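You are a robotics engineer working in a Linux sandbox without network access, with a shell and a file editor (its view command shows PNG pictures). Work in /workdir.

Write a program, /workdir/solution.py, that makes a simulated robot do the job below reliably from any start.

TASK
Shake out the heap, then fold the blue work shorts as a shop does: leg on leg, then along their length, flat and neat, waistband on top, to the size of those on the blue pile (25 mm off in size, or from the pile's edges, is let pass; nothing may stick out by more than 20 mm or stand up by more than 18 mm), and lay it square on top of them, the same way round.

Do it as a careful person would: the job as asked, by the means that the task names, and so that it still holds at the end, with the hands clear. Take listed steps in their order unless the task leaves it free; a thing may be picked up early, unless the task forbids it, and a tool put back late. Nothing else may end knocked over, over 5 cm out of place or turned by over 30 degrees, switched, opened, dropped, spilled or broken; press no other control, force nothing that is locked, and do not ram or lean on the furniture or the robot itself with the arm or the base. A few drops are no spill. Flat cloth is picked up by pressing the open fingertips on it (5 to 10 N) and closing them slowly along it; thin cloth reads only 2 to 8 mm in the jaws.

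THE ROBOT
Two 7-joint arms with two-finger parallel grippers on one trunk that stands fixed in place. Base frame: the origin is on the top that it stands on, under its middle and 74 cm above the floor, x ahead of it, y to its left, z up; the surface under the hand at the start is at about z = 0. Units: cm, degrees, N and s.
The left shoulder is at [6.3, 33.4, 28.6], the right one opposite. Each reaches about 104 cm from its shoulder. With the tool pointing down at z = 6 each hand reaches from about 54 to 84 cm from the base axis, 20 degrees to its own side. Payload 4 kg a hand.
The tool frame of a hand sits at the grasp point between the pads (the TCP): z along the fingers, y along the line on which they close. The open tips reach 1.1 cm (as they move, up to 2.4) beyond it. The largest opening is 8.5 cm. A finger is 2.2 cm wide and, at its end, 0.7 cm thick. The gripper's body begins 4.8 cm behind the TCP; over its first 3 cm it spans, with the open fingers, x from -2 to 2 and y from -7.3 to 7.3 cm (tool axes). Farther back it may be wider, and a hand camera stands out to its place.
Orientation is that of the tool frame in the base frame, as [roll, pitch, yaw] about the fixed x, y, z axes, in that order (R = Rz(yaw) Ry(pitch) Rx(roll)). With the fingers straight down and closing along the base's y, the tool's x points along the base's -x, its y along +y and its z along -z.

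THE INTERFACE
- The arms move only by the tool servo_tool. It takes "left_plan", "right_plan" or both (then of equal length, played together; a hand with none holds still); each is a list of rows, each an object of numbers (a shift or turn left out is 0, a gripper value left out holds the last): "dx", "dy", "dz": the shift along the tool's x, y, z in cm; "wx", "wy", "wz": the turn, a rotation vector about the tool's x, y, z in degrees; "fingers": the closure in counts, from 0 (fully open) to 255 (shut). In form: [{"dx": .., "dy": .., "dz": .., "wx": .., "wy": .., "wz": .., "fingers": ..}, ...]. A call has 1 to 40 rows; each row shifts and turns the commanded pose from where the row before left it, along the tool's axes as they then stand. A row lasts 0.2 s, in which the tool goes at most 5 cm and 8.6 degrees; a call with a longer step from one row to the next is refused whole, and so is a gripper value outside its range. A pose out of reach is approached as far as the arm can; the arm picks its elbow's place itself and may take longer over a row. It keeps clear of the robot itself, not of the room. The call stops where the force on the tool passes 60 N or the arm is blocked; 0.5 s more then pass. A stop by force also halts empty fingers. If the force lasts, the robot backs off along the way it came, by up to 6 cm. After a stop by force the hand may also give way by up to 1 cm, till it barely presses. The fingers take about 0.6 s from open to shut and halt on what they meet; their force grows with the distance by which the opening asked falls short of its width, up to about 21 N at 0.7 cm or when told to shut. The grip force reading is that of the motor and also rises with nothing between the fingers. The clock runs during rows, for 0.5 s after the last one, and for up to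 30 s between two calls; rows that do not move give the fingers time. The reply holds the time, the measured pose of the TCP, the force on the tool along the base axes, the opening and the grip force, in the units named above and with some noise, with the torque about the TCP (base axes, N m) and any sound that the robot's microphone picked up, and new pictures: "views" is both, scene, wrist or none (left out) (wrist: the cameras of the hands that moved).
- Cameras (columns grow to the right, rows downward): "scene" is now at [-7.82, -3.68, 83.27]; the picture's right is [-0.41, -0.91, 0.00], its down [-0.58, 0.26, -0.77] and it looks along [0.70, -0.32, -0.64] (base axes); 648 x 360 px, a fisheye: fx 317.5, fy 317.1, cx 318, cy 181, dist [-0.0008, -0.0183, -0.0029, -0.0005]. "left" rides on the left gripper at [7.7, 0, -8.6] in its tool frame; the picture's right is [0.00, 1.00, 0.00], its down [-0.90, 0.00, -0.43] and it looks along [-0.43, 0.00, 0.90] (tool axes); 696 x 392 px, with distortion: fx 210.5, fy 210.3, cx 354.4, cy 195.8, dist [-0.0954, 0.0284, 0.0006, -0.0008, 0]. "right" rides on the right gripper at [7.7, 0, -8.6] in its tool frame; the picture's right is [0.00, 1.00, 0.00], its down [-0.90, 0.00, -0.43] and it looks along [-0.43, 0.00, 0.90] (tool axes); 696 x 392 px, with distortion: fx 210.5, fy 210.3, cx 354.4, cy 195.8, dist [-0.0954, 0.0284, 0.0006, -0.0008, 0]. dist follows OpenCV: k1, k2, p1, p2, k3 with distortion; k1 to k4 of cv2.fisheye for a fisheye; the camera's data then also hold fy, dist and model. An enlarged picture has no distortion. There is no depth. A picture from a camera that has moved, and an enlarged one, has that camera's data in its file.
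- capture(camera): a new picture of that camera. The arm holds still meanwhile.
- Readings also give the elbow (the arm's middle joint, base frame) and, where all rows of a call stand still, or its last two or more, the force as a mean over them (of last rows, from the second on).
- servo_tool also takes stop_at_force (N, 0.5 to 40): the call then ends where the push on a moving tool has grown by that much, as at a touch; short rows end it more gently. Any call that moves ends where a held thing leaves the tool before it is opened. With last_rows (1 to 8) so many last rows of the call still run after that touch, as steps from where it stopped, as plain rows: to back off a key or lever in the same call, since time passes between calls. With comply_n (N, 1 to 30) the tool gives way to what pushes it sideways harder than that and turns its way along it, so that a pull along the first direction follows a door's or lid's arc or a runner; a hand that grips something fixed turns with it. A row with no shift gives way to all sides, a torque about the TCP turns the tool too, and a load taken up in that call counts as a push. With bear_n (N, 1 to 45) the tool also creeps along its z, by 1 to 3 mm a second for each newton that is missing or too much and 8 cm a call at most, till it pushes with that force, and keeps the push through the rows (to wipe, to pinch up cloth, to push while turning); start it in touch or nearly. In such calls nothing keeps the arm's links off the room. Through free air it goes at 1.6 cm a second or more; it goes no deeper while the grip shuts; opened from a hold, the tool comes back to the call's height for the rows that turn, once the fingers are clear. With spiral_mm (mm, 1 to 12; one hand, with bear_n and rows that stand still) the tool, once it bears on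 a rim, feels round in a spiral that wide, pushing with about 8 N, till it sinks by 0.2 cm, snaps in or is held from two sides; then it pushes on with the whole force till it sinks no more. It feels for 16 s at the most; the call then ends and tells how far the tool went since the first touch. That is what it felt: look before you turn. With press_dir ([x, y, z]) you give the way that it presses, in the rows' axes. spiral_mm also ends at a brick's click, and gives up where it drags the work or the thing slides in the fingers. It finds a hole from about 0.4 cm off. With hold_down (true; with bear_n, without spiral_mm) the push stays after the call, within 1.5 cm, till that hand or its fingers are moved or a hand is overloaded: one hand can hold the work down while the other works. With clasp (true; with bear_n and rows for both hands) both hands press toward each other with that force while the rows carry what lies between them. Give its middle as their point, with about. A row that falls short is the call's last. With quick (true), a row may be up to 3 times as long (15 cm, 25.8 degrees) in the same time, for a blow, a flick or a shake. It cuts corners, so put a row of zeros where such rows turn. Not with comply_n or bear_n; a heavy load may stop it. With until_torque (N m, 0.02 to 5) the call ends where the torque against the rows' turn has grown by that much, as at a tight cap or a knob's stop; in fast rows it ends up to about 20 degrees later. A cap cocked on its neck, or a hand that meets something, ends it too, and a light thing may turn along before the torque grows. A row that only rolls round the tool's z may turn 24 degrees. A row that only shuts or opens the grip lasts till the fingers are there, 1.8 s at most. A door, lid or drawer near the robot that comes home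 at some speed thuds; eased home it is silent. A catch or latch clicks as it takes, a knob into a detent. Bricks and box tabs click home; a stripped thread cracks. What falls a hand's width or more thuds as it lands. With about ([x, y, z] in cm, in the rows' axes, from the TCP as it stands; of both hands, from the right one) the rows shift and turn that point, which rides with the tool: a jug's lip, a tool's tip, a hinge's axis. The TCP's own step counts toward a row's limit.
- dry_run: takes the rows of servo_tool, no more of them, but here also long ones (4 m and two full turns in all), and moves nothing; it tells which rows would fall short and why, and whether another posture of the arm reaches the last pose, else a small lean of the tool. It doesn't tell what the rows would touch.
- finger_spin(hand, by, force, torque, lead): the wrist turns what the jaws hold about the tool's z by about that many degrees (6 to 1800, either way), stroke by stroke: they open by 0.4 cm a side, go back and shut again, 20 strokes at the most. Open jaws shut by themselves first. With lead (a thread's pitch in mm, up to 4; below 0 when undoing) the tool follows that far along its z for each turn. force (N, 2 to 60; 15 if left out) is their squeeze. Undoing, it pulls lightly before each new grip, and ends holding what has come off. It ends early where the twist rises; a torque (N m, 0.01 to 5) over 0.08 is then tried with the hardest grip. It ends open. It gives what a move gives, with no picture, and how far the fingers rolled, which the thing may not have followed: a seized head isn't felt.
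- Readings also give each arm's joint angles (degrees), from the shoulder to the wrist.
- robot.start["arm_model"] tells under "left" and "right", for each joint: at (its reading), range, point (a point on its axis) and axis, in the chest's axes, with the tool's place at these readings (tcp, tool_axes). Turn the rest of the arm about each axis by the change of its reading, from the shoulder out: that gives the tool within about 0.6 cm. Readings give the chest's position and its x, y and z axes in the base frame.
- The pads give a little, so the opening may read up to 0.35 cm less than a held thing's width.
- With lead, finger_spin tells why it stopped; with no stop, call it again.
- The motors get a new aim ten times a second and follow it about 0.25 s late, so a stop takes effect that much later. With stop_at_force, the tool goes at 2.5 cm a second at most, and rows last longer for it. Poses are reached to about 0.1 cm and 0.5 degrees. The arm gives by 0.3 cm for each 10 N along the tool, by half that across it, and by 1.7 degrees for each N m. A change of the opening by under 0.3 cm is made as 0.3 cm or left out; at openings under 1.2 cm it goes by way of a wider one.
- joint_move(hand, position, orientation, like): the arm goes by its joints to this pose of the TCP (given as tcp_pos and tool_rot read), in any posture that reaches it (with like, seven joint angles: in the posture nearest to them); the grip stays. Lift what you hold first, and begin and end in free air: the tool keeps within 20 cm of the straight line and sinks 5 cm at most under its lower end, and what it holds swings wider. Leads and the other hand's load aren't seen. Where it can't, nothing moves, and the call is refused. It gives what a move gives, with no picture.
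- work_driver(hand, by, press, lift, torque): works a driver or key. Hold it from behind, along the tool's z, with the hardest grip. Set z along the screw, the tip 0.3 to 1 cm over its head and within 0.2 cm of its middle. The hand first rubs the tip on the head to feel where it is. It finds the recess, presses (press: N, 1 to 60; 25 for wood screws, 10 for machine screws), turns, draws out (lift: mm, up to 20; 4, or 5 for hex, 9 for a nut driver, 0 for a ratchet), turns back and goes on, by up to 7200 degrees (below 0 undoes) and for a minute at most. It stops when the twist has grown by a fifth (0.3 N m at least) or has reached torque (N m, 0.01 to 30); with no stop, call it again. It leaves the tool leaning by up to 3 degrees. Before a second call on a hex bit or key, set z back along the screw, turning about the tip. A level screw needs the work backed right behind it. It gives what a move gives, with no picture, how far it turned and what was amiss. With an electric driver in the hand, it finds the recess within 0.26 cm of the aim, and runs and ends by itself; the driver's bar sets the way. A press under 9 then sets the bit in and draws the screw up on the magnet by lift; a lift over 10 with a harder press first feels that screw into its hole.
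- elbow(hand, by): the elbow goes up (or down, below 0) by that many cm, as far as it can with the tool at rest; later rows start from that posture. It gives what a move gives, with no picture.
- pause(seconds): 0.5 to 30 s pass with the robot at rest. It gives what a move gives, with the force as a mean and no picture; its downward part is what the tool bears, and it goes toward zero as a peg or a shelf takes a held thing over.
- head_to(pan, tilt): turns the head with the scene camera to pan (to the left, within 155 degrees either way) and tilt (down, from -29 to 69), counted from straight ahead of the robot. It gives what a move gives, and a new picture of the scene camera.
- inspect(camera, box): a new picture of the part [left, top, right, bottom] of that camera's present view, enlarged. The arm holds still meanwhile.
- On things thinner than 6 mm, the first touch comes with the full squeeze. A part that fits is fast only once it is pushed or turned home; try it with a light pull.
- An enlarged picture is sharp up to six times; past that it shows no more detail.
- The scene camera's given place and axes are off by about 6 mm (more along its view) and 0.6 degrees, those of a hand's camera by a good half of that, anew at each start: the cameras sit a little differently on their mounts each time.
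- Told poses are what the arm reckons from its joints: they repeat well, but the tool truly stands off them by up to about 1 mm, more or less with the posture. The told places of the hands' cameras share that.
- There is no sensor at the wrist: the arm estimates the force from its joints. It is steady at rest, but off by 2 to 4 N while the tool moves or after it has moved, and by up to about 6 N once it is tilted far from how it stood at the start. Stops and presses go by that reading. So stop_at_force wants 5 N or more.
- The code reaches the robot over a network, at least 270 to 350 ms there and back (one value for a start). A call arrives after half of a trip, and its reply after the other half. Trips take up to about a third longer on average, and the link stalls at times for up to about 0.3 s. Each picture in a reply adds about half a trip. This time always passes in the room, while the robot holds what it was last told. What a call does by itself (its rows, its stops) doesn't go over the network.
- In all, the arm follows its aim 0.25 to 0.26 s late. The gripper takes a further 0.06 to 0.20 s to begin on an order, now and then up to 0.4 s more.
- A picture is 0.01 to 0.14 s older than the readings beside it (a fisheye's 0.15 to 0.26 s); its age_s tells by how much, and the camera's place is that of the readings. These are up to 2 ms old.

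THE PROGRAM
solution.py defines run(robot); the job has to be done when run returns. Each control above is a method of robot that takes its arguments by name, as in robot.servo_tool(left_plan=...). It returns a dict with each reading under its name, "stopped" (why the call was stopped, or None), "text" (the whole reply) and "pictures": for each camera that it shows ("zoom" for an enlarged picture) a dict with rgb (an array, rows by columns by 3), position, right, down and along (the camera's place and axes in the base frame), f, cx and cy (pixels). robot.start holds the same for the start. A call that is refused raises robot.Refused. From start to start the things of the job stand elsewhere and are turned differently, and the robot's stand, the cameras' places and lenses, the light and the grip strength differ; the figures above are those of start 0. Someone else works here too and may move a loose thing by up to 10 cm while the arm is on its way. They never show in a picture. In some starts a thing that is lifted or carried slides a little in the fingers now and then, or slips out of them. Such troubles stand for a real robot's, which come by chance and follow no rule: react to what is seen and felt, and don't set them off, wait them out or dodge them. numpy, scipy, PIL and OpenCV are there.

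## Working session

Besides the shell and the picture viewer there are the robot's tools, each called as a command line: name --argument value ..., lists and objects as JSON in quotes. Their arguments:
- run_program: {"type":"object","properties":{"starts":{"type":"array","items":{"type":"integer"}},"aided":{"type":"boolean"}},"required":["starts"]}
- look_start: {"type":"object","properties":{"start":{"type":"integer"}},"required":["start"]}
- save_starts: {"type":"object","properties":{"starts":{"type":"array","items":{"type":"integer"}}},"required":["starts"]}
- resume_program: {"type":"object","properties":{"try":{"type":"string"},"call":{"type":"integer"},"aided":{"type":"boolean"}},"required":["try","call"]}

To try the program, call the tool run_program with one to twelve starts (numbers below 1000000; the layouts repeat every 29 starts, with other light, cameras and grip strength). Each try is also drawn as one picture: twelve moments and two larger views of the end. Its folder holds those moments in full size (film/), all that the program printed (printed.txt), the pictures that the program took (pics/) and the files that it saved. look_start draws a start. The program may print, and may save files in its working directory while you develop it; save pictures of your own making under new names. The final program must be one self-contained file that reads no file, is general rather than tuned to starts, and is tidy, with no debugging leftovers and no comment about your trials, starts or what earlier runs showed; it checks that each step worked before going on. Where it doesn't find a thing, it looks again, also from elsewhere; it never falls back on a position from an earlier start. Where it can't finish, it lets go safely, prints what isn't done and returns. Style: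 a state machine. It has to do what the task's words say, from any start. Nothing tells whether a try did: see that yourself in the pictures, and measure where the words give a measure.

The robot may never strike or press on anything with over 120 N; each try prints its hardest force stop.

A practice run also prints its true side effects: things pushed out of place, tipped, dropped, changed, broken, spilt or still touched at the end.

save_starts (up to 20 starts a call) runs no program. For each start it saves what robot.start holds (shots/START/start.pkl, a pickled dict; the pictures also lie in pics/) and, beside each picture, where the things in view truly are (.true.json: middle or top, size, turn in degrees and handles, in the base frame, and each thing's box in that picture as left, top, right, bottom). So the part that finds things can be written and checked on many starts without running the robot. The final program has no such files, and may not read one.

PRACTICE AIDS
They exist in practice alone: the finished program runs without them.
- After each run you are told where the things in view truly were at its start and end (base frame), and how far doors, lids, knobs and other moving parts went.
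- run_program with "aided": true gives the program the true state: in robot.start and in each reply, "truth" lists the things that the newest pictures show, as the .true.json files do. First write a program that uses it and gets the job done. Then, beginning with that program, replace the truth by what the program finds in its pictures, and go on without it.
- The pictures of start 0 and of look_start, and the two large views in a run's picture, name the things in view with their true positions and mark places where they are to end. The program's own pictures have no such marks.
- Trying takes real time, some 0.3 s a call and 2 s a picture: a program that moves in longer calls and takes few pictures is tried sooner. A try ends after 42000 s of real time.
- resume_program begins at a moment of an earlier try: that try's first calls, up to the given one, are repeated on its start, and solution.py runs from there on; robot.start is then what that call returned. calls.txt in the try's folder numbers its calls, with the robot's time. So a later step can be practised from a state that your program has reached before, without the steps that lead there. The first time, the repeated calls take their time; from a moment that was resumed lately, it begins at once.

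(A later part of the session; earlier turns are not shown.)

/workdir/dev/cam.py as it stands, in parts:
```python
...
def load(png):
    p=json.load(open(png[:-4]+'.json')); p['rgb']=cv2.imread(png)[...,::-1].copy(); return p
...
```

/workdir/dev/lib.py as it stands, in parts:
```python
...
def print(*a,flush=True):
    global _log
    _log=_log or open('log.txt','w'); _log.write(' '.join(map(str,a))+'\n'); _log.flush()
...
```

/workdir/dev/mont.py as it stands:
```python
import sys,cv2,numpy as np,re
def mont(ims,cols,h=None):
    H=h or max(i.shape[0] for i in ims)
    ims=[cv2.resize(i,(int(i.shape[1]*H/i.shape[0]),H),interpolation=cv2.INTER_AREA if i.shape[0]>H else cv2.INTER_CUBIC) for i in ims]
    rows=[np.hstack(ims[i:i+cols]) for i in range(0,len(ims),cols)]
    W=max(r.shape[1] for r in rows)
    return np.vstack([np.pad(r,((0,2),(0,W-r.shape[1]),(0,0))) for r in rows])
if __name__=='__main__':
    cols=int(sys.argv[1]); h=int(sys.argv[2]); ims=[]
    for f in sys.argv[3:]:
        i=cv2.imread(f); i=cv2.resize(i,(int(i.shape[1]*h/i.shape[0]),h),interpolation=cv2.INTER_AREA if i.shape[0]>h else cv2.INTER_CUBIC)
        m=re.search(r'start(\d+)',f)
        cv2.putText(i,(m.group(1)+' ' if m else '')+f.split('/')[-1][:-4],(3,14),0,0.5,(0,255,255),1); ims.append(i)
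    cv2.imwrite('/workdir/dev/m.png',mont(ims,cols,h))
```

View /workdir/dev/m.png

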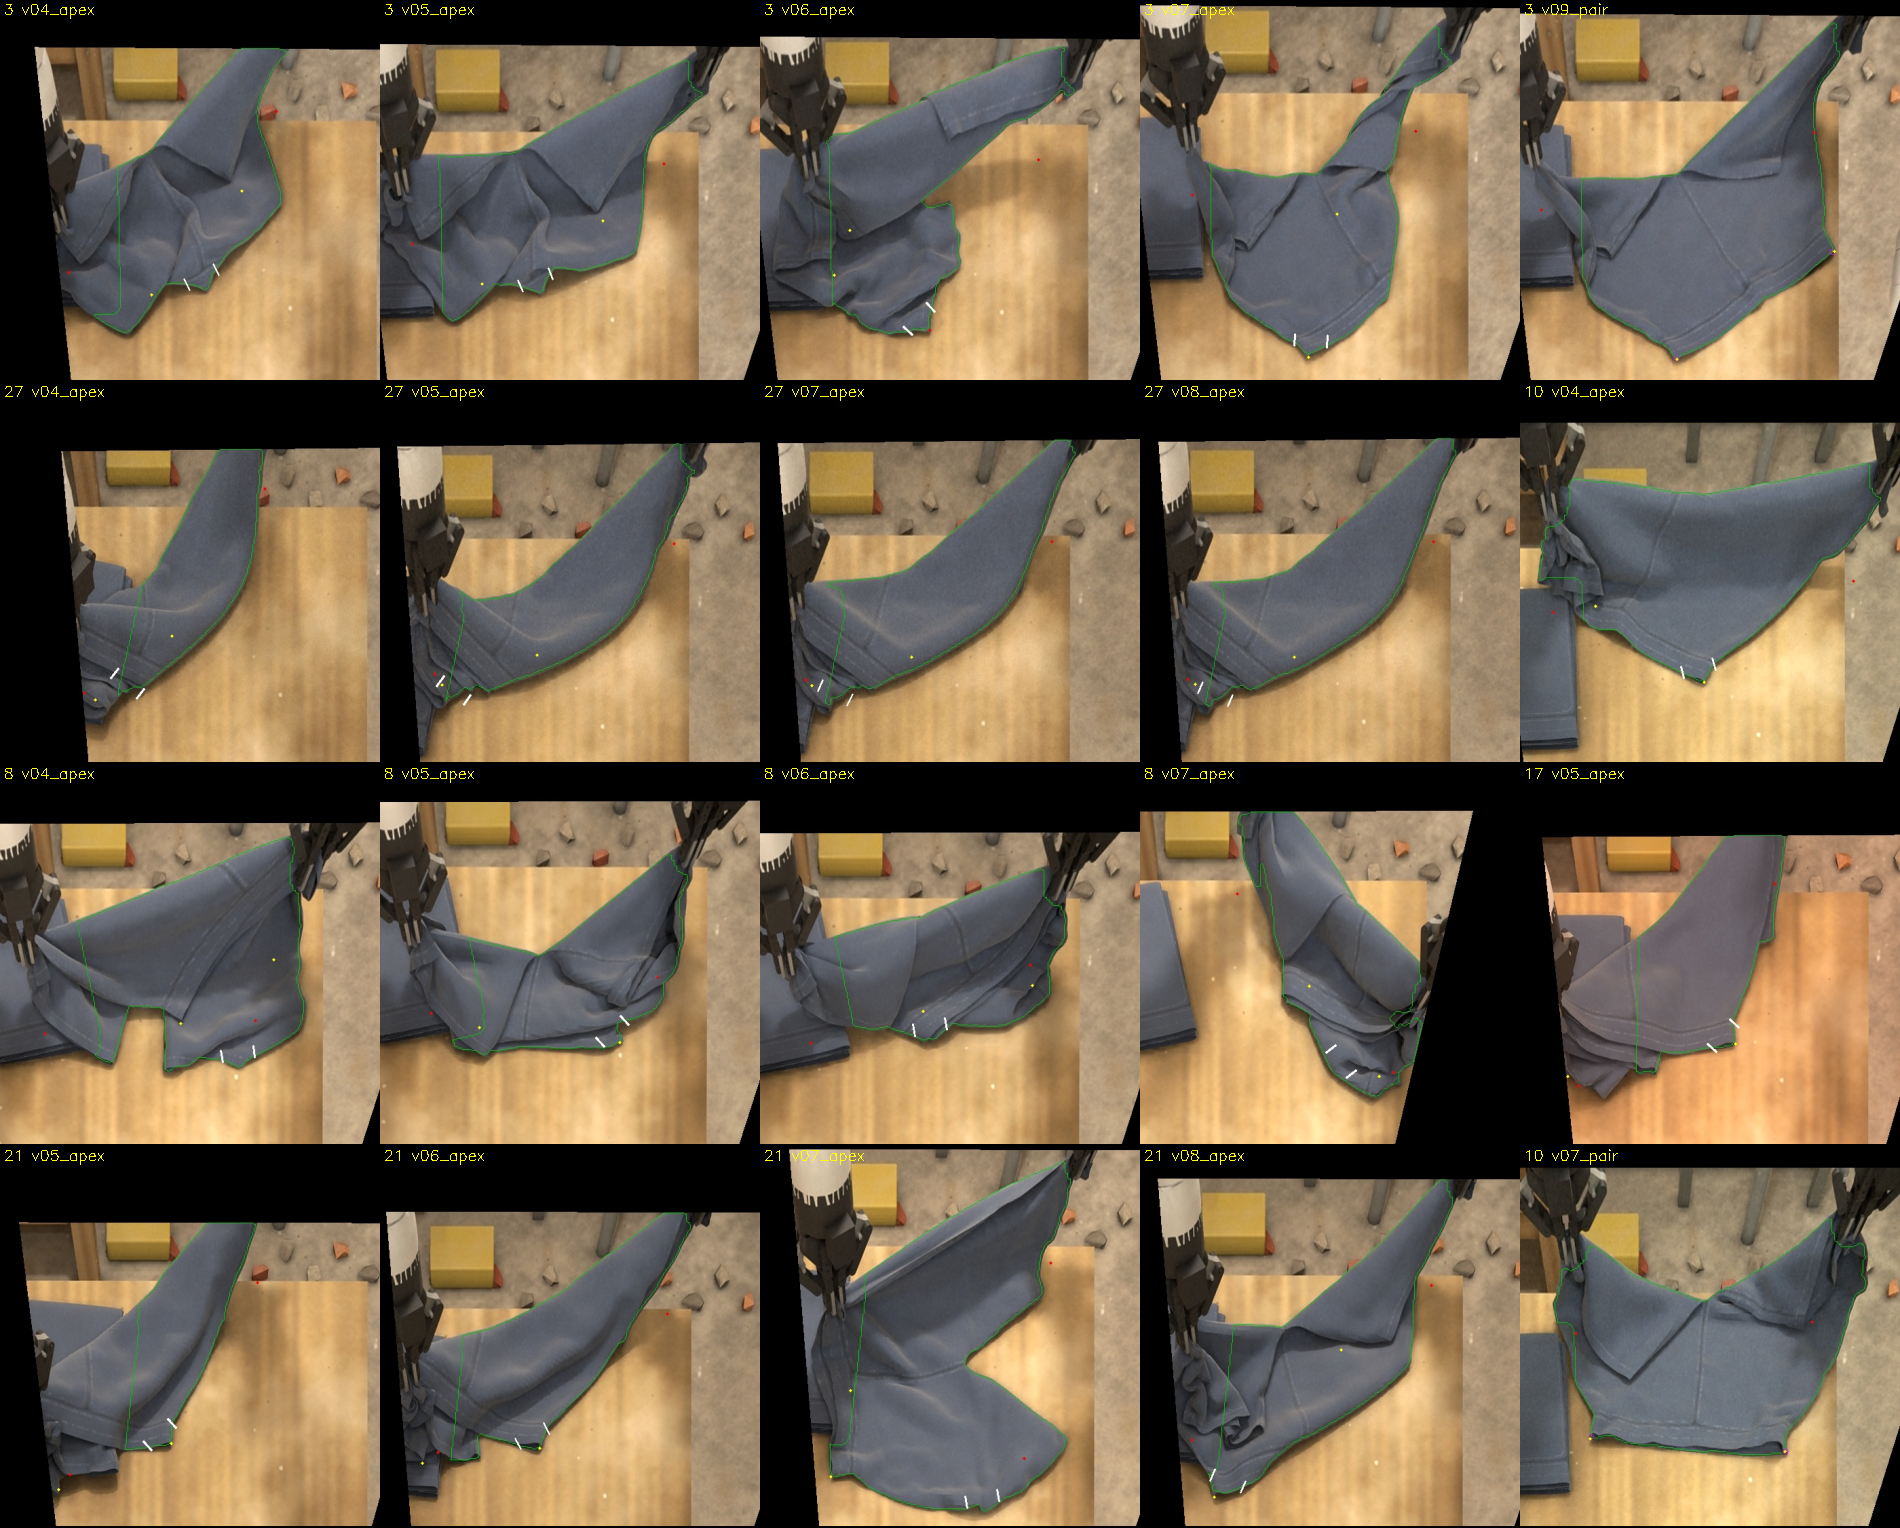

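```bash
cd /workdir; python3 dev/mont.py 6 320 runs/035_start27/v0[1236]* runs/035_start27/v09* runs/035_start21/v0[1234]* runs/035_start17/v0[12346]* runs/035_start10/v0[12356]* runs/035_start3/v0[1238]* runs/035_start8/v0[1238]* runs/035_start2/v0[123]*;  grep -A1 "^hang L\|^show" runs/035_start27/log.txt | cut -c1-260 | grep -v "^--"
```

```text
show heap t 24.0 cpu 49 | l [40.1,56.0,26.0,-0.1,-0.1,0.1] F[0,1,1] w8.52 J[-39,16,-6,92,2,72,32] | r [40.0,-55.9,26.1,-0.1,-0.2,0.0] F[1,-2,0] w8.52 J[-39,16,-7,92,2,72,32]
   T [[63.7, -14.3, 0.1], [61.2, -25.2, 0.1], [58.4, -25.9, 2.6], [59.8, -12.4, 0.5]] neck [62.5, -27.4, 4.5] top 9.5 open 0.19 box [[75.5, -13.4], [62.2, -5.0], [53.5, -27.9], [66.9, -36.6]]
hang L 48.2 t 52.5 cpu 411 | l [29.1,-18.1,78.7,-65.7,26.0,-58.3] F[-1,1,-2] w0.52 J[44,8,-32,36,11,74,-4] | r [39.9,-56.1,26.1,-0.1,0.3,-0.0] F[0,-3,-2] w8.52 J[-40,15,-7,93,2,72,32]
   T [[24.7, -17.7, 65.8], [39.2, -17.2, 24.5], [27.3, -20.1, 41.2], [28.3, -18.7, 74.6]] neck [31.6, -18.9, 59.2] top 84.3 open 0.11 box [[37.6, -28.2], [36.0, -11.4], [23.7, -15.3], [18.1, -29.2]]
show tail t 57.7 cpu 491 | l [37.8,31.2,20.2,-65.9,-0.1,-0.0] F[1,0,-1] w0.52 J[-4,8,-8,115,1,58,62] | r [39.9,-56.1,26.1,-0.1,0.3,-0.0] F[0,-3,-2] w8.52 J[-40,15,-7,93,2,72,32]
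   T [[31.9, 35.4, 7.0], [38.7, -9.2, 1.3], [35.2, 9.8, 0.8], [39.1, 31.2, 13.9]] neck [33.4, 27.7, 0.1] top 26.5 open 0.34 box [[45.5, 30.6], [33.4, 36.9], [22.1, 1.6], [38.7, -9.2]]
hang L 64.5 t 77.8 cpu 935 | l [40.1,55.9,26.1,-0.1,-0.0,-0.0] F[0,0,0] w5.04 J[-24,15,13,93,-4,72,38] | r [42.7,-1.5,79.0,40.3,44.7,38.1] F[1,1,-2] w0.4 J[11,4,-37,32,8,86,-2]
   T [[41.0, 5.4, 16.1], [43.4, -3.7, 77.2], [51.3, -5.8, 40.5], [36.4, 5.9, 19.7]] neck [34.9, -4.9, 31.8] top 81.1 open 0.13 box [[54.0, 8.3], [35.5, 6.5], [32.4, -1.3], [50.3, -9.5]]
show tail t 82.4 cpu 1026 | l [40.1,55.9,26.1,-0.1,-0.0,-0.0] F[0,0,0] w5.04 J[-24,15,13,93,-4,72,38] | r [74.7,-39.6,36.7,41.1,18.9,-1.8] F[0,-1,-3] w0.4 J[-11,43,-20,33,16,87,41]
   T [[58.9, -16.9, 0.3], [74.9, -42.3, 35.5], [72.9, -36.6, 0.1], [56.3, -16.7, 0.7]] neck [54.5, -29.4, 0.3] top 38.9 open 0.24 box [[75.2, -20.2], [56.4, -15.9], [52.5, -27.8], [81.5, -46.4]]
show apex t 104.0 cpu 1487 | l [48.1,12.3,13.0,49.7,0.0,-0.3] F[-1,2,-1] w0.64 J[37,31,16,96,-11,55,-66] | r [84.9,-18.4,13.2,50.1,20.6,4.0] F[-1,0,-1] w0.4 J[6,63,-18,35,18,62,34]
   T [[47.9, 12.2, 12.5], [85.5, -21.0, 12.0], [58.4, -3.9, 0.6], [46.6, 10.3, 13.7]] neck [48.6, 3.9, 3.5] top 15.4 open 0.3 box [[87.7, -18.7], [47.6, 18.5], [41.4, 9.4], [85.5, -21.0]]
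show apex t 117.3 cpu 1790 | l [57.4,7.2,13.1,29.5,0.1,0.0] F[1,1,-2] w0.64 J[32,43,11,71,-8,66,-50] | r [81.6,-34.4,13.1,30.1,13.0,-0.4] F[0,0,-2] w0.4 J[-5,62,-16,34,15,72,26]
   T [[57.2, 7.1, 12.7], [81.2, -37.0, 11.8], [60.8, -11.8, 0.7], [55.3, 5.8, 13.9]] neck [55.1, -0.7, 3.3] top 15.6 open 0.31 box [[84.2, -35.0], [58.7, 13.0], [50.0, 6.5], [81.2, -37.0]]
hang L 48.5 t 129.5 cpu 1970 | l [29.3,-18.0,79.0,-65.4,26.5,-58.3] F[0,0,-4] w0.6 J[54,7,-16,35,6,74,-2] | r [39.9,-55.9,25.9,-0.0,0.1,-0.2] F[-1,-1,0] w4.96 J[-43,16,-11,93,3,71,31]
   T [[29.4, -18.1, 78.1], [36.8, -26.1, 19.0], [26.2, -13.8, 49.2], [28.4, -16.5, 77.2]] neck [27.7, -16.1, 67.8] top 81.6 open 0.13 box [[42.6, -13.6], [23.5, -9.2], [18.9, -26.6], [42.6, -26.6]]
show tail t 134.0 cpu 2049 | l [37.7,31.4,20.5,-65.7,0.3,-0.4] F[0,-1,-1] w0.6 J[10,6,9,115,-2,58,65] | r [39.9,-55.9,25.9,-0.0,0.1,-0.2] F[-1,-1,0] w4.96 J[-43,16,-11,93,3,71,31]
   T [[37.6, 32.1, 20.0], [33.6, -24.0, 1.4], [31.2, 18.9, 0.2], [36.7, 33.5, 21.3]] neck [33.6, 29.1, 7.6] top 23.0 open 0.42 box [[43.9, -16.3], [42.6, 35.6], [36.7, 33.8], [33.3, -24.5]]
show apex t 153.6 cpu 2490 | l [56.4,9.2,13.0,30.0,-0.2,-0.0] F[-1,0,-1] w0.48 J[28,41,5,75,-4,64,-52] | r [82.7,-36.0,13.1,29.8,15.1,-0.9] F[0,-1,1] w0.4 J[-3,61,-3,36,3,68,31]
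   T [[55.5, 8.9, 12.3], [81.0, -36.5, 14.4], [59.8, -10.6, 0.6], [54.5, 7.7, 13.6]] neck [54.6, 0.4, 3.5] top 15.5 open 0.3 box [[85.0, -36.4], [58.1, 12.9], [49.1, 5.5], [81.2, -36.7]]
show apex t 166.7 cpu 2738 | l [56.5,8.8,13.0,29.9,-0.0,-0.1] F[0,1,-2] w0.48 J[27,41,3,75,-2,64,-54] | r [82.4,-36.0,13.2,29.7,15.0,-0.4] F[1,0,-1] w0.4 J[-3,61,-2,36,1,68,32]
   T [[55.4, 8.6, 12.0], [80.8, -36.6, 14.7], [59.5, -11.0, 0.5], [54.5, 7.3, 13.6]] neck [54.4, 0.3, 3.4] top 15.8 open 0.31 box [[84.9, -36.5], [57.8, 12.8], [48.7, 5.0], [81.1, -36.7]]
hang L 65.4 t 180.5 cpu 2999 | l [39.8,55.9,26.0,0.3,0.1,0.0] F[-1,-1,1] w5.04 J[-26,15,10,94,-3,72,37] | r [42.5,-1.4,78.9,40.9,44.6,38.6] F[0,2,-3] w0.4 J[18,3,-26,34,4,85,-1]
   T [[42.6, 6.4, 15.7], [40.7, -2.7, 78.8], [48.9, -4.4, 39.3], [36.9, 2.8, 18.9]] neck [34.3, -7.2, 31.3] top 81.6 open 0.1 box [[50.4, -5.7], [46.0, 8.4], [35.9, 3.3], [35.2, -8.6]]
show tail t 184.4 cpu 3067 | l [39.8,55.9,26.0,0.3,0.1,0.0] F[0,-1,1] w5.04 J[-26,15,10,94,-3,72,37] | r [74.7,-39.8,37.6,40.8,20.0,-1.6] F[0,0,0] w0.4 J[-10,41,-14,34,11,86,43]
   T [[59.0, -12.9, 0.4], [73.1, -40.6, 38.8], [73.0, -37.9, 0.8], [55.9, -18.2, 0.5]] neck [61.9, -31.0, 0.3] top 39.9 open 0.22 box [[82.1, -25.2], [60.8, -10.7], [55.4, -17.7], [77.9, -44.0]]
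```

View /workdir/dev/m.png

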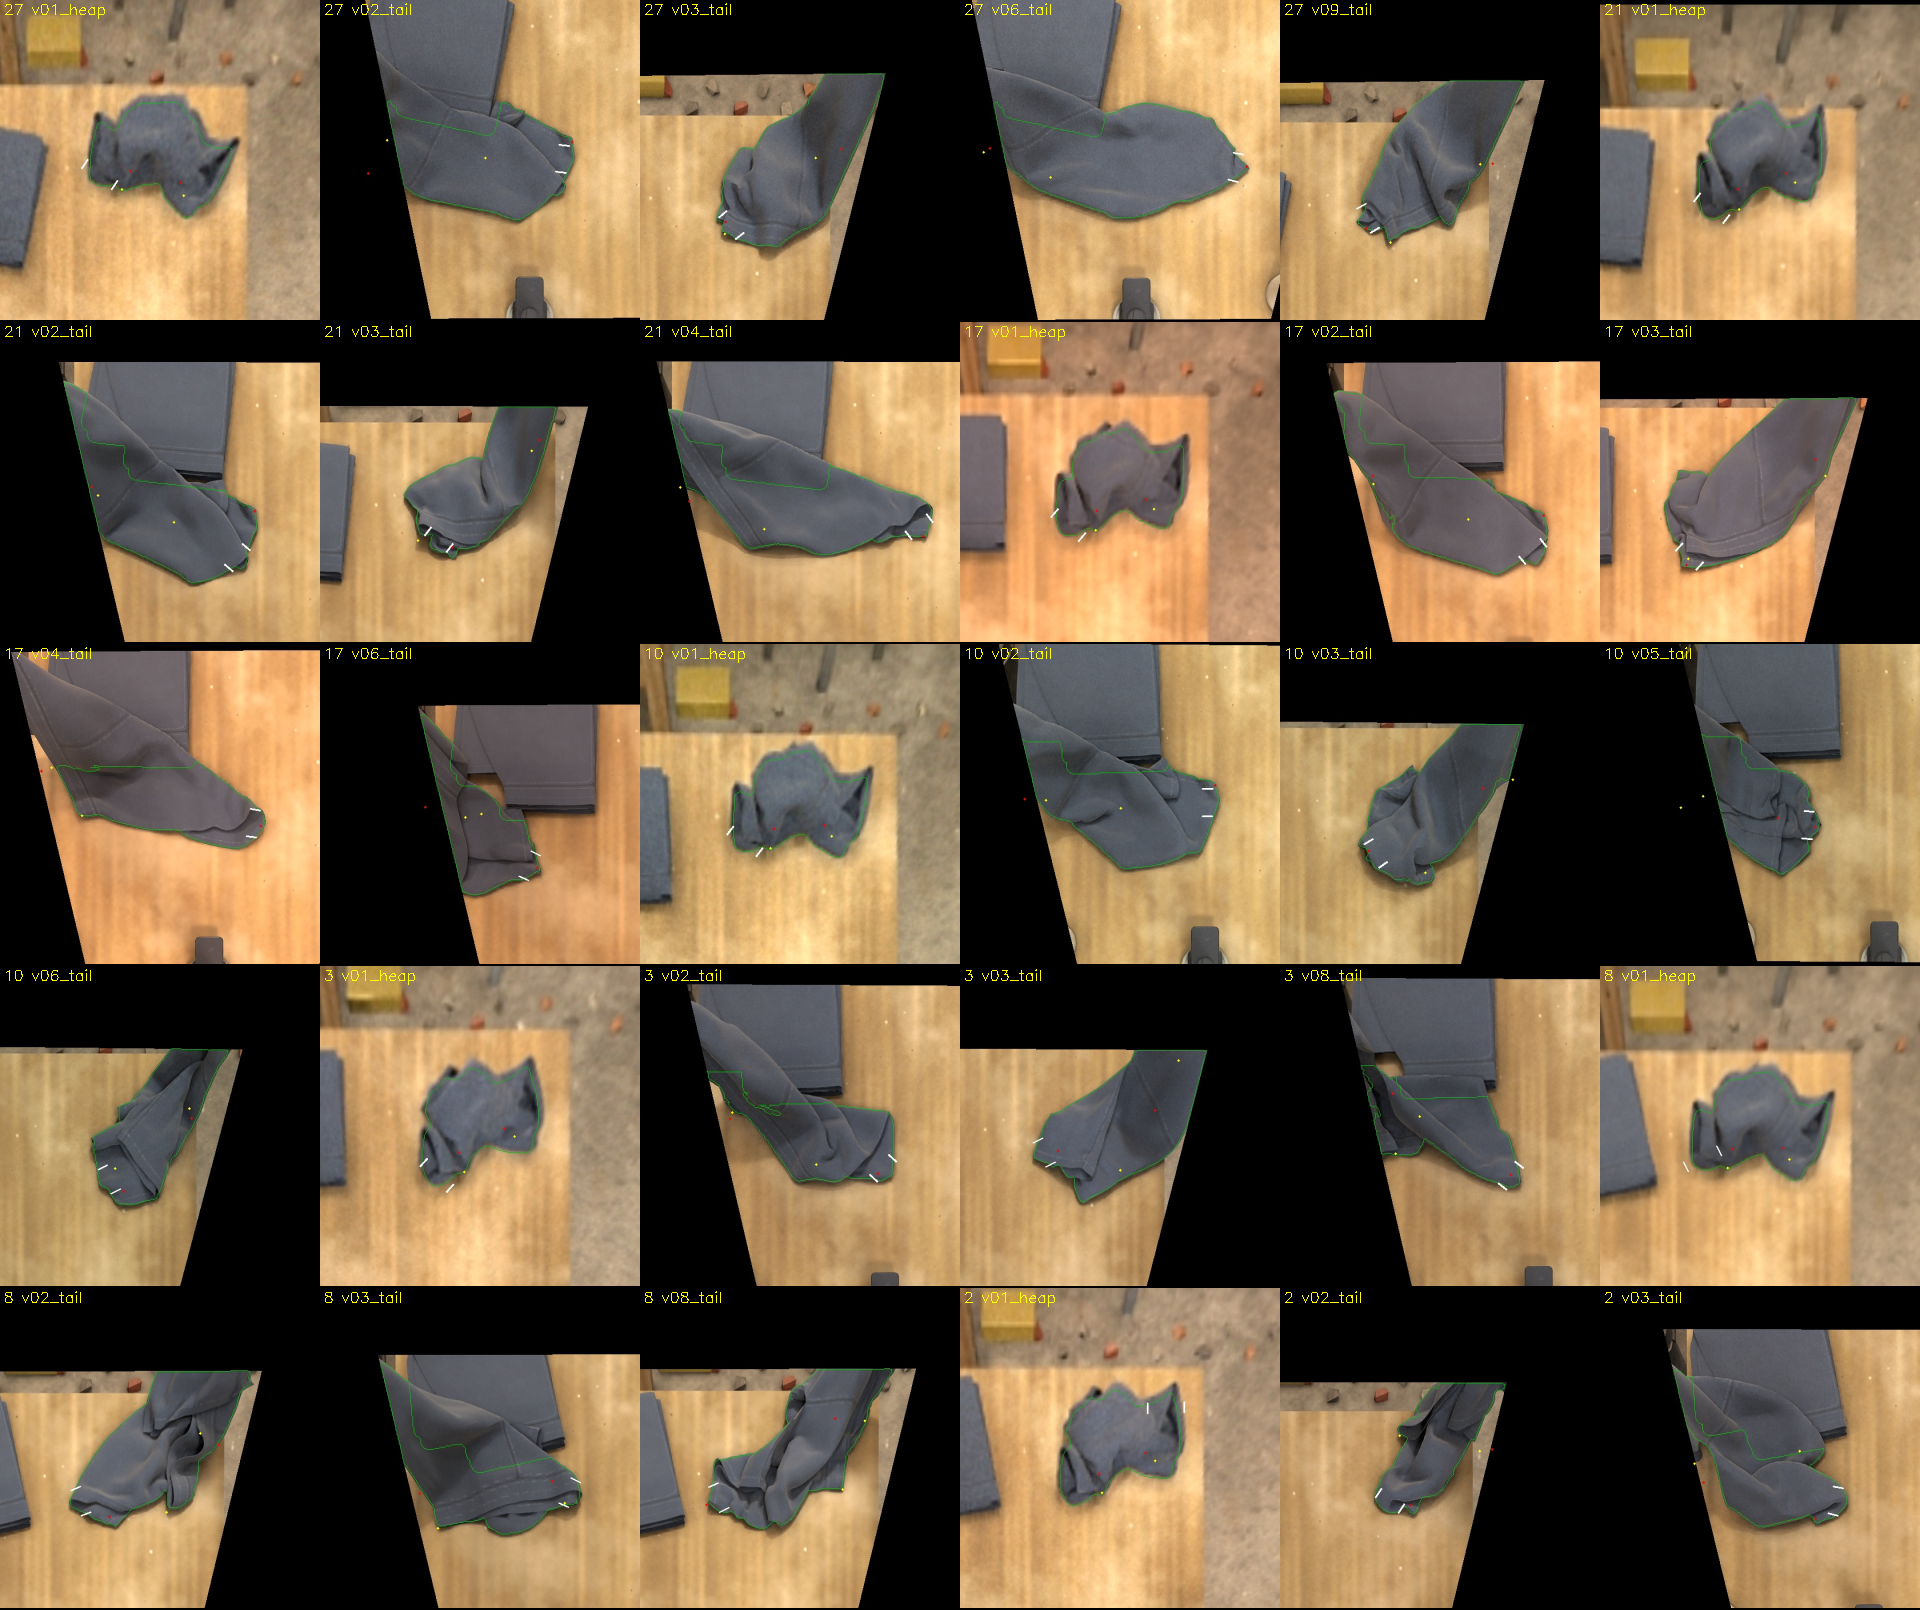

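```bash
cd /workdir; grep -B6 -A2 "SETBACK a move" runs/035_start10/log.txt runs/035_start17/log.txt | cut -c1-700 | sed 's/runs.035_//' | grep -v "   T "; grep -h "^plan" runs/035_start*/log.txt
```

```text
start10/log.txt-  edge [-11.8 -10.8  -6.3  -0.9  -0.6] rough 1.48
start10/log.txt-show apex t 99.3 cpu 1393 | l [73.4,12.2,13.3,4.7,3.9,-1.3] F[0,-2,1] w0.73 J[22,61,20,34,-18,82,-16] | r [77.9,-39.4,13.1,5.1,7.0,-0.7] F[-1,3,-1] w0.38 J[-8,62,-10,34,10,78,7]
start10/log.txt-pinch t 109.0 cpu 1613 | l [60.1,-12.8,0.2,14.5,1.3,0.0] F[1,-1,8] w0.53 J[46,72,22,34,-21,75,-48] | r [77.8,-39.5,13.0,5.0,6.9,-0.7] F[-3,2,-2] w0.38 J[-8,61,-10,34,10,78,7]
start10/log.txt-== lay_pair
start10/log.txt-SHORT 1.3 time: 112.3 | left_tcp_pos: [40.03, 4.81, 57.87] | left_tool_rot: [166.1, -13.2, 5.2] | left_ft_force: [1.8, -20.5, -0.5] | left_wrist_torque: [-0.29, 0.02, -0.26] | left_width: 0.77 | left_grip_force: 23.2 | left_joint angles: [54.4, 10.5, 23.4, 46.9, -7.7, 104.3, -38.8] | left_elbow: [11.1, 26.89, 69.89] | right_tcp_pos: [43.67, -37.09, 58.41] | right_tool_rot: [177.0, -17.8, 7.1] | right_ft_force: [-0.8, 21.5, -1.8] | right_wrist_torque: [0.27, 0.11, 0.4] | right_width: 0.45 | right_grip_force: 22.7 | right_joint angles: [-19.0, 3.2, -12.8, 53.7, -0.4, 105.2, 12.8] | right_elbow: [7.9, -34.2, 70.59] | left joints allow a turn about the tool's z of: [220.
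start10/log.txt:SETBACK a move was stopped: stopped in row 12 (right hand): the arm was blocked; the commanded pose is now the measured one
start10/log.txt-setback t 120.1 cpu 1846 | l [73.4,7.9,14.2,4.1,7.1,-4.7] F[2,-10,0] w0.32 J[25,59,20,38,-21,77,-16] | r [77.7,-33.5,13.5,5.7,6.0,5.1] F[-2,11,-1] w0.45 J[-6,62,-14,32,8,80,5]
start10/log.txt-== recover
--
start17/log.txt-waist width 39.9 angle 55
start17/log.txt-  edge [-9.1 -7.9 -4.1 -0.7  0.8] rough 2.38
start17/log.txt-show apex t 147.7 cpu 2395 | l [48.1,15.2,13.1,45.0,-0.1,-0.3] F[2,0,-3] w0.32 J[19,30,-6,98,3,53,-70] | r [85.0,-21.5,13.0,45.0,19.9,2.7] F[0,-1,-1] w0.4 J[10,62,7,36,-7,63,39]
start17/log.txt-pinch t 165.3 cpu 2777 | l [56.1,-13.1,0.2,-132.3,0.7,-0.3] F[4,-3,7] w0.72 J[30,72,-41,44,41,73,73] | r [85.0,-21.5,13.0,45.1,19.9,2.8] F[0,-1,-1] w0.4 J[10,62,7,36,-7,63,39]
start17/log.txt-== lay_pair
start17/log.txt:SETBACK a move was stopped: stopped in row 15 (right hand): the arm was blocked; the commanded pose is now the measured one
start17/log.txt-setback t 170.2 cpu 2914 | l [51.4,-11.4,26.0,70.2,1.6,0.7] F[18,-9,-11] w0.72 J[50,49,15,36,-10,95,-111] | r [85.9,-21.9,22.0,75.9,25.7,5.5] F[-13,2,-5] w0.4 J[7,55,0,37,-2,62,70]
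start17/log.txt-== recover
plan left ([29.0, -12.0], 80.0, 1.4) ([36.0, 0.0], -50.0, 1.6) ([76.0, -14.0], 5.0, 1.2) ([28.0, 9.0], -35.0, 2.1) ([20.0, -12.0], -35.0, 0.4)
plan left ([29.0, -12.0], 70.0, 1.2) ([38.0, -2.0], -50.0, 1.6) ([65.0, -10.0], 10.0, 0.4) ([29.0, 10.0], -50.0, 1.8) ([22.0, -8.0], -45.0, 0.6)
plan left ([29.0, -12.0], 80.0, 1.4) ([35.0, -2.0], -50.0, 1.7) ([68.0, -3.0], 45.0, 0.5) ([28.0, 3.0], -15.0, 2.8) ([20.0, -14.0], -25.0, 0.2)
plan left ([29.0, -18.0], 80.0, 1.7) ([38.0, -2.0], -50.0, 1.6) ([68.0, -3.0], 50.0, 0.6) ([28.0, 0.0], -5.0, 2.9) ([20.0, -14.0], -25.0, 0.4)
plan left ([29.0, -12.0], 70.0, 1.2) ([38.0, -2.0], -50.0, 1.6) ([66.0, -3.0], 45.0, 0.7) ([29.0, 0.0], -15.0, 3.1) ([20.0, -14.0], -25.0, 0.3)
plan left ([29.0, -12.0], 80.0, 1.4) ([38.0, -2.0], -40.0, 1.8) ([64.0, -2.0], 45.0, 1.1) ([28.0, 0.0], -10.0, 3.0) ([20.0, -14.0], -25.0, 0.4)
plan left ([29.0, -12.0], 70.0, 1.2) ([38.0, -2.0], -40.0, 1.8) ([65.0, 0.0], 45.0, 0.9) ([29.0, 0.0], -15.0, 3.0) ([20.0, -14.0], -25.0, 0.3)
plan left ([29.0, -18.0], 80.0, 1.9) ([42.0, -2.0], -50.0, 1.7) ([66.0, -3.0], 50.0, 0.5) ([28.0, 0.0], -10.0, 2.8) ([20.0, -14.0], -25.0, 0.2)
plan left ([29.0, -12.0], 70.0, 1.2) ([29.0, 18.0], -70.0, 1.7) ([64.0, -9.0], 15.0, 0.8) ([32.0, 8.0], -45.0, 2.5) ([22.0, -6.0], -45.0, 0.6)
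plan left ([29.0, -12.0], 70.0, 1.2) ([36.0, 0.0], -50.0, 1.6) ([68.0, -3.0], 40.0, 0.7) ([28.0, 8.0], -20.0, 2.6) ([20.0, -12.0], -20.0, 0.4)
plan left ([29.0, -12.0], 80.0, 1.4) ([38.0, -2.0], -50.0, 1.6) ([68.0, -4.0], 35.0, 0.9) ([26.0, 9.0], -25.0, 2.7) ([20.0, -14.0], -25.0, 0.2)
plan left ([29.0, -12.0], 70.0, 1.2) ([40.0, -3.0], -40.0, 1.8) ([64.0, -9.0], 15.0, 0.9) ([29.0, 9.0], -45.0, 2.4) ([22.0, -8.0], -45.0, 0.6)
```

```bash
cd /workdir; python3 - <<'E'
import pickle
s=pickle.load(open('shots/0/start.pkl','rb'))
for j in s['arm_model']['left'] if isinstance(s['arm_model']['left'],list) else s['arm_model']['left'].items(): print(j)
E
for s in 11 15 16; do grep -h "^pinch\|^show lay\|^hang[NF]" runs/035_start$s/log.txt | tail -9 | cut -c1-250; echo; done; cat dev/mock.py | head -80
```

```text
('at', [36.47, 39.95, -23.22, 55.82, 14.69, 86.69, 124.45])
('range', [[-175.0, 175.0], [-126.0, 126.0], [-175.0, 175.0], [2.0, 145.0], [-175.0, 175.0], [-117.0, 117.0], [-175.0, 175.0]])
('point', [[6.0, 33.0, -12.83], [6.32, 33.43, 0.0], [17.56, 25.91, 16.13], [27.92, 17.53, 32.42], [39.19, 0.01, 31.38], [45.16, -8.72, 30.77], [45.15, -8.73, 14.02]])
('axis', [[0.0, 0.0, -1.0], [0.5944, 0.8042, 0.0], [0.5164, -0.3817, 0.7666], [0.7893, 0.5593, -0.2532], [0.5648, -0.8232, -0.0576], [0.8246, 0.5658, 0.0], [0.0, -0.0001, -1.0]])
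('slides', [False, False, False, False, False, False, False])
('tcp', [45.15, -8.73, -0.18])
('tool_axes', [[-1.0, -0.0002, 0.0], [-0.0002, 1.0, -0.0001], [0.0, -0.0001, -1.0]])
pinch t 145.0 cpu 2002 | l [46.0,7.0,0.3,86.2,0.5,-0.0] F[1,-1,7] w0.99 J[53,47,31,102,-34,41,-90] | r [43.6,-24.7,0.4,86.1,0.1,0.5] F[2,2,8] w0.93 J[20,37,11,119,-17,26,90]
hangN t 152.6 cpu 2158 | l [71.9,-15.0,52.2,40.5,42.9,-31.7] F[-2,-3,-4] w0.48 J[44,37,26,37,-24,56,-68] | r [46.8,-35.8,52.6,40.3,13.5,-1.3] F[2,1,-2] w0.48 J[14,7,22,56,-3,104,47]
show layN t 157.2 cpu 2277 | l [42.2,20.3,3.0,40.4,0.1,-0.3] F[-1,-2,-1] w0.45 J[33,34,20,118,-22,31,-38] | r [17.1,-0.8,3.1,40.3,0.3,-0.0] F[3,2,0] w0.48 J[70,30,-1,126,2,24,-32]
hangF t 165.6 cpu 2445 | l [31.0,0.5,52.9,87.5,8.6,-10.6] F[-1,-1,-2] w0.45 J[58,7,8,54,-1,105,-139] | r [29.4,-32.0,52.9,87.4,14.8,0.7] F[0,1,-1] w0.48 J[70,-24,27,76,22,112,54]
show layF t 170.6 cpu 2538 | l [77.1,-1.8,3.5,87.3,14.2,-7.1] F[-1,-3,0] w0.45 J[29,70,13,35,-14,61,-108] | r [75.1,-34.5,2.9,87.3,-0.1,0.2] F[0,2,0] w0.48 J[12,72,52,39,-49,82,105]
hangN t 179.9 cpu 2699 | l [71.6,-15.0,52.9,40.6,43.9,-31.8] F[-1,-1,-3] w0.39 J[39,35,7,37,-6,54,-74] | r [46.7,-35.8,53.0,40.3,14.0,-1.1] F[1,2,-1] w0.48 J[51,13,81,56,-19,107,60]
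show layN t 184.7 cpu 2781 | l [42.2,20.3,2.9,40.1,0.4,-0.3] F[0,-3,0] w0.39 J[22,33,4,118,-5,28,-54] | r [17.0,-0.8,3.2,40.5,0.2,-0.1] F[4,2,1] w0.48 J[94,32,31,126,-33,29,3]
show layNfling t 192.7 cpu 2960 | l [42.1,20.2,3.2,40.2,-0.1,0.1] F[0,-2,-1] w0.36 J[22,33,4,118,-4,30,-56] | r [17.1,-0.5,3.1,40.5,0.1,0.2] F[2,0,0] w0.48 J[101,35,42,126,-43,34,14]
show layNfast t 205.9 cpu 3224 | l [42.4,20.4,3.0,40.5,0.3,-0.1] F[-2,-3,0] w0.27 J[21,33,3,118,-3,29,-57] | r [17.4,-0.9,2.8,40.4,0.3,-0.0] F[3,2,0] w0.48 J[100,35,41,127,-43,33,14]

pinch t 136.5 cpu 2158 | l [49.5,15.6,13.1,45.2,-0.1,0.1] F[1,-1,-2] w0.37 J[-1,36,-36,94,24,58,-88] | r [58.1,-27.4,0.2,37.3,0.5,-0.2] F[0,0,6] w0.33 J[0,48,-11,90,13,42,21]
pinch t 158.9 cpu 2581 | l [37.4,-10.6,0.3,-46.6,0.1,-0.0] F[3,-1,7] w0.44 J[27,62,-53,85,55,61,-47] | r [59.9,-34.3,0.3,-46.3,0.4,0.3] F[2,3,6] w0.96 J[2,49,7,87,-8,44,-38]
hangN t 168.2 cpu 2738 | l [77.1,6.7,52.4,-105.4,43.0,-16.0] F[1,-2,-3] w0.44 J[2,43,-74,34,64,76,67] | r [68.9,-25.0,52.4,-105.1,30.4,3.4] F[1,0,-1] w0.89 J[15,26,19,36,-12,88,-108]
show layN t 172.7 cpu 2818 | l [32.7,18.7,3.2,-105.2,1.4,5.0] F[2,-1,-2] w0.41 J[-10,49,-66,129,66,55,4] | r [24.1,-13.1,3.3,-104.9,-2.5,-8.5] F[0,0,0] w0.89 J[61,29,12,130,-5,30,-150]
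hangF t 180.6 cpu 2982 | l [31.0,0.9,53.0,-93.4,7.8,-10.3] F[1,-1,-2] w0.41 J[7,19,-78,52,27,110,23] | r [29.1,-32.0,53.0,-92.9,15.0,0.5] F[0,0,-2] w0.89 J[66,-23,25,76,21,112,-125]
show layF t 186.2 cpu 3094 | l [76.8,-1.3,3.3,-93.0,13.1,-6.7] F[0,-2,-2] w0.41 J[15,78,-56,31,58,70,52] | r [75.2,-34.5,3.2,-92.8,0.2,-0.0] F[0,3,-3] w0.93 J[12,72,50,40,-47,82,-75]
hangN t 194.7 cpu 3257 | l [76.9,6.7,53.0,-105.0,43.5,-15.8] F[1,-1,-2] w0.41 J[3,41,-66,35,56,74,68] | r [68.9,-25.2,52.9,-105.0,30.6,3.9] F[0,0,2] w0.89 J[28,31,62,36,-42,94,-98]
show layN t 199.3 cpu 3341 | l [32.8,19.0,3.2,-105.4,1.5,4.7] F[1,-2,-3] w0.41 J[-7,43,-58,130,62,46,9] | r [24.1,-13.2,3.2,-105.1,-2.2,-8.7] F[1,-1,0] w0.89 J[92,39,57,132,-43,41,-108]
show layNfling t 210.4 cpu 3509 | l [32.5,18.6,3.2,-105.0,1.0,4.3] F[-1,-1,-3] w0.41 J[-9,46,-61,130,64,49,7] | r [24.4,-13.3,3.2,-104.8,-2.1,-8.8] F[-1,1,-1] w0.89 J[96,45,66,132,-50,48,-99]

pinch t 129.1 cpu 1953 | l [49.9,-0.8,0.3,-39.2,0.3,0.0] F[2,-3,6] w0.96 J[27,53,-20,82,21,48,-14] | r [75.6,-21.3,0.4,-39.0,1.2,-0.4] F[1,1,7] w0.89 J[13,71,13,36,-12,73,-44]
hangF t 138.0 cpu 2098 | l [31.0,0.8,52.7,-93.4,8.2,-10.8] F[1,-1,-1] w0.92 J[25,9,-37,54,8,105,36] | r [29.5,-32.1,52.9,-93.3,14.4,0.6] F[0,-1,-2] w0.59 J[22,-17,10,75,6,107,-103]
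show layF t 142.5 cpu 2175 | l [77.1,-1.7,3.6,-93.9,14.8,-7.2] F[0,-2,0] w0.89 J[19,72,-29,35,31,61,58] | r [75.3,-34.6,3.1,-93.6,-0.2,0.1] F[-1,0,0] w0.59 J[4,68,18,37,-18,76,-86]
show layNfling t 152.4 cpu 2390 | l [30.1,16.2,3.2,-95.5,1.0,6.6] F[1,0,1] w0.89 J[27,30,-19,130,32,29,23] | r [26.9,-16.4,3.2,-95.7,-1.3,-11.0] F[2,-1,0] w0.59 J[59,30,16,131,-2,29,-138]
show layNlow t 166.5 cpu 2615 | l [30.1,16.3,3.1,-95.7,1.0,7.0] F[2,0,0] w0.89 J[30,30,-15,130,29,28,26] | r [27.2,-16.8,3.1,-95.2,-0.8,-11.1] F[0,-1,1] w0.56 J[72,32,36,132,-21,31,-116]
show layE t 176.9 cpu 2777 | l [36.3,4.1,3.8,-98.6,-0.1,-0.3] F[1,-1,0] w0.89 J[29,37,-20,110,20,36,37] | r [32.0,-28.0,4.2,-98.9,-2.3,-18.7] F[1,-1,1] w0.4 J[75,46,67,132,-38,40,-80]
show layFslow t 193.0 cpu 3083 | l [76.7,-1.7,3.2,-93.7,14.3,-7.1] F[-1,-2,0] w0.89 J[22,70,-15,36,16,59,62] | r [75.2,-34.3,3.1,-93.3,0.2,-0.1] F[-3,0,1] w0.36 J[166,-72,138,40,40,78,-105]
hangF t 202.9 cpu 3239 | l [31.1,0.9,53.1,-93.5,8.6,-11.0] F[-1,-1,-1] w0.89 J[33,8,-25,54,5,105,38] | r [29.3,-32.2,53.1,-93.4,15.0,0.6] F[0,-1,-1] w0.36 J[122,22,160,76,-18,112,-64]
show layF t 207.6 cpu 3315 | l [76.8,-1.7,3.3,-93.7,14.1,-6.9] F[-1,0,0] w0.89 J[22,70,-16,35,18,60,62] | r [75.1,-34.3,3.0,-93.5,0.1,0.1] F[-1,-2,0] w0.36 J[165,-72,136,40,43,78,-106]

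"""Kinematic stand-in: checks row limits, reach and code paths with drawn pictures."""
import sys,os,pickle,glob,inspect as I; sys.path.insert(0,'/workdir/dev'); import cam
st=int(sys.argv[1]); d=f'/tmp/mock_start{st}'; os.makedirs(d,exist_ok=True); os.chdir(d)
for f in glob.glob('*.jpg'): os.remove(f)
exec(open('/workdir/solution.py').read())
TB=pickle.load(open('/workdir/dev/tables.pkl','rb'))[st%29]; PL=pickle.load(open('/workdir/dev/piles.pkl','rb'))[st%29]
wide=cam.load(sorted(glob.glob(f'/workdir/runs/0[01]*_start{st%29}/pics/005_scene.png'))[-1])
S={'poly':None,'n':0}
OPEN=[(0,18.7),(26,27),(45.5,29),(45.5,4.5),(26,0),(45.5,-4.5),(45.5,-29),(26,-27),(0,-18.7)]
def shape():
    fr=[f for f in I.stack() if f.function in ('take_heap','take_tail','lay_pair','check_open','check_halved','look_round','lay_on_pile','pat_flat','lay_open','lay_halved','recover','check_done')][0]; job=_D['job']; who=fr.function
    P=lambda s,sp: placed(s,sp.origin,sp.angle)
    if who=='take_tail': return P([(12,0),(20,6),(45,8),(45,-8),(20,-6)],job.plan.tail[job.holder])
    if who=='lay_pair':
        return P([(-23,18.5),(0,26),(0,-26),(-23,-18.5)] if job.regrips>0 else [(-28,13*(-1)**st),(0,26),(0,-26)],job.plan.pair)
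    if who=='check_open': return P(OPEN,job.plan.open)
    if who=='check_halved': return P(HALVED,job.plan.halved)
    if who in ('lay_on_pile','pat_flat'): return placed(FOLDED,PL[:2],PL[2])
    return placed([(-48,-9),(-28,-9),(-26,10),(-48,8)],PL[:2],round(PL[2]/45)*45)
Eye.hanging_length=lambda s,h: 62.0 if _D['job'].by_corner else 45.0
class Refused(Exception): pass
class Robot:
    Refused=Refused
    def __init__(s):
        s.p={h:np.array([40.,30*SIDE[h],30]) for h in HANDS}; s.R={h:DOWN.copy() for h in HANDS}; s.w=dict.fromkeys(HANDS,8.5); s.t=0; s.start=s.rep(); s.taut=iter([65]+[38]*20)
    def rep(s,**k):
        r={'time':round(s.t,1),'stopped':None,'text':'','pictures':{},**k}
        for h in HANDS:
            r[h+'_tcp_pos']=s.p[h].tolist(); r[h+'_tool_rot']=Rotation.from_matrix(s.R[h]).as_euler('xyz',degrees=True).tolist(); r[h+'_width']=s.w[h]; r[h+'_ft_force']=[0,0,0]; r[h+'_joint angles']=[-SIDE[h]*bearing(s.p[h]-shoulder(h)),0,0,0,0,0,0]
            w=s.p[h]-31*s.R[h][:,2]-shoulder(h); D=np.linalg.norm(w); e=np.arctan2(w[2],np.hypot(*w[:2]))+np.arccos(np.clip((42.1**2+D*D-31.4**2)/(2*42.1*D),-1,1))
            r[h+'_elbow']=shoulder(h)+42.1*np.r_[np.cos(e)*unit(w[:2]),np.sin(e)]
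        return r
    def servo_tool(s,left_plan=None,right_plan=None,quick=False,stop_at_force=None,**k):
        P={h:p for h,p in (('left',left_plan),('right',right_plan)) if p}; n={len(p) for p in P.values()}; assert len(n)==1 and 1<=min(n)<=40,n
        lim=next(s.taut) if stop_at_force else 999; worst=0; gap=99; roll=0
        for i in range(min(n)):
            for h,p in P.items():
                r=p[i]; dd=np.array([r.get(x,0) for x in ('dx','dy','dz')]); w=np.array([r.get(x,0) for x in ('wx','wy','wz')]); m=3 if quick else 1
                assert np.linalg.norm(dd)<=5*m and np.linalg.norm(w)<=8.6*m,(i,h,dd,w)
                s.p[h]=s.p[h]+s.R[h]@dd; s.R[h]=s.R[h]@Rotation.from_rotvec(w,degrees=True).as_matrix()
                if 'fingers' in r: assert 0<=r['fingers']<=255; s.w[h]=max(0.8,8.5*(1-r['fingers']/255))
                a=s.R[h][:,2]; worst=max(worst,float(strain(h,s.p[h]+TIP*a,np.degrees(np.arccos(np.clip(-a[2],-1,1)))*unit(a[:2]))))
                out=bearing(s.p[h]-31*a-shoulder(h)); x=s.R[h][:,0]; lean=np.degrees(np.arccos(np.clip(-a[2],-1,1)))*unit(a[:2]); yw=bearing((tool_axes([0,0,0,0,*lean])@DOWN).T@x)
                roll=max(roll,abs(wrap(yw-out)))
            s.t+=0.2
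            A=Arms.__new__(Arms); A.reply=s.rep(); pts={h:[(x,r) for a,b,r in A.limbs([h]) for x in np.linspace(a,b,6)] for h in HANDS}
            gap=min(gap,min(dist(x,y)-r-q for x,r in pts['left'] for y,q in pts['right']))
            if dist(s.p['left'],s.p['right'])>lim: break
        if worst>1 or gap<2 or roll>135: log('  MOCK strain %.1f gap %.1f roll %.0f'%(worst,gap,roll),[f.function for f in I.stack()[2:5]],s.p['left'].round(),s.p['right'].round())
        s.t+=0.9; return s.rep()
    def joint_move(s,hand,position,orientation,like=None):
        s.p[hand]=np.array(position); s.R[hand]=Rotation.from_euler('xyz',orientation,degrees=True).as_matrix(); s.t+=6; return s.rep()
    def draw(s,p):
        im=np.full(p['rgb'].shape,(120,100,80),'u1')
        def poly(P,z,c):
            uv,ok=project(p,lifted(outline(np.asarray(P,float),1),z)); cv2.fillPoly(im,[np.round(np.clip(uv,-2000,2000)*8).astype('i4')],c,shift=3)
        poly(TB,0,(200,150,90)); poly(placed(FOLDED,PL[:2],PL[2]),3.2,(80,85,100))
        poly(shape(),0.5,(80,85,100)); return dict(p,rgb=im)
    def head_to(s,pan,tilt): return s.rep(pictures={'scene':s.draw(wide)})
    def capture(s,camera):
        if camera=='scene': return s.rep(pictures={camera:s.draw(wide)})
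        R=s.R[camera]; p=dict(rgb=np.zeros((392,696,3),'u1'),position=s.p[camera]+R@[7.7,0,-8.6],right=R@[0,1,0],down=R@[-.9,0,-.43],along=R@[-.43,0,.9],f=210,cx=348,cy=196)
        return s.rep(pictures={camera:s.draw(p)})
    def inspect(s,camera,box):
        assert box[2]>box[0] and box[3]>box[1]
        r=cam.ray(wide,[[(box[0]+box[2])/2,(box[1]+box[3])/2],[box[0],box[1]]]); a=r[0]; rt=unit(np.cross(wide['down'],a))
        p=dict(rgb=np.zeros((648,648,3),'u1'),position=np.array(wide['position']),along=a,right=rt,down=np.cross(a,rt),f=324*317/(max(box[2]-box[0],box[3]-box[1])/2),cx=324,cy=324)
        return {'pictures':{'zoom':s.draw(p)}}
_D['truth']={'own_corners':[[0,0,0]]*4,'neck':[0,0,0],'top_z':0,'lies_open':0,'corners':[[0,0,0]]*4}
run(Robot()); print(st,open('log.txt').read() if len(sys.argv)>2 else ''.join(l for l in open('log.txt') if l.startswith(('plan','  MOCK','SETB','Trace'))))
```

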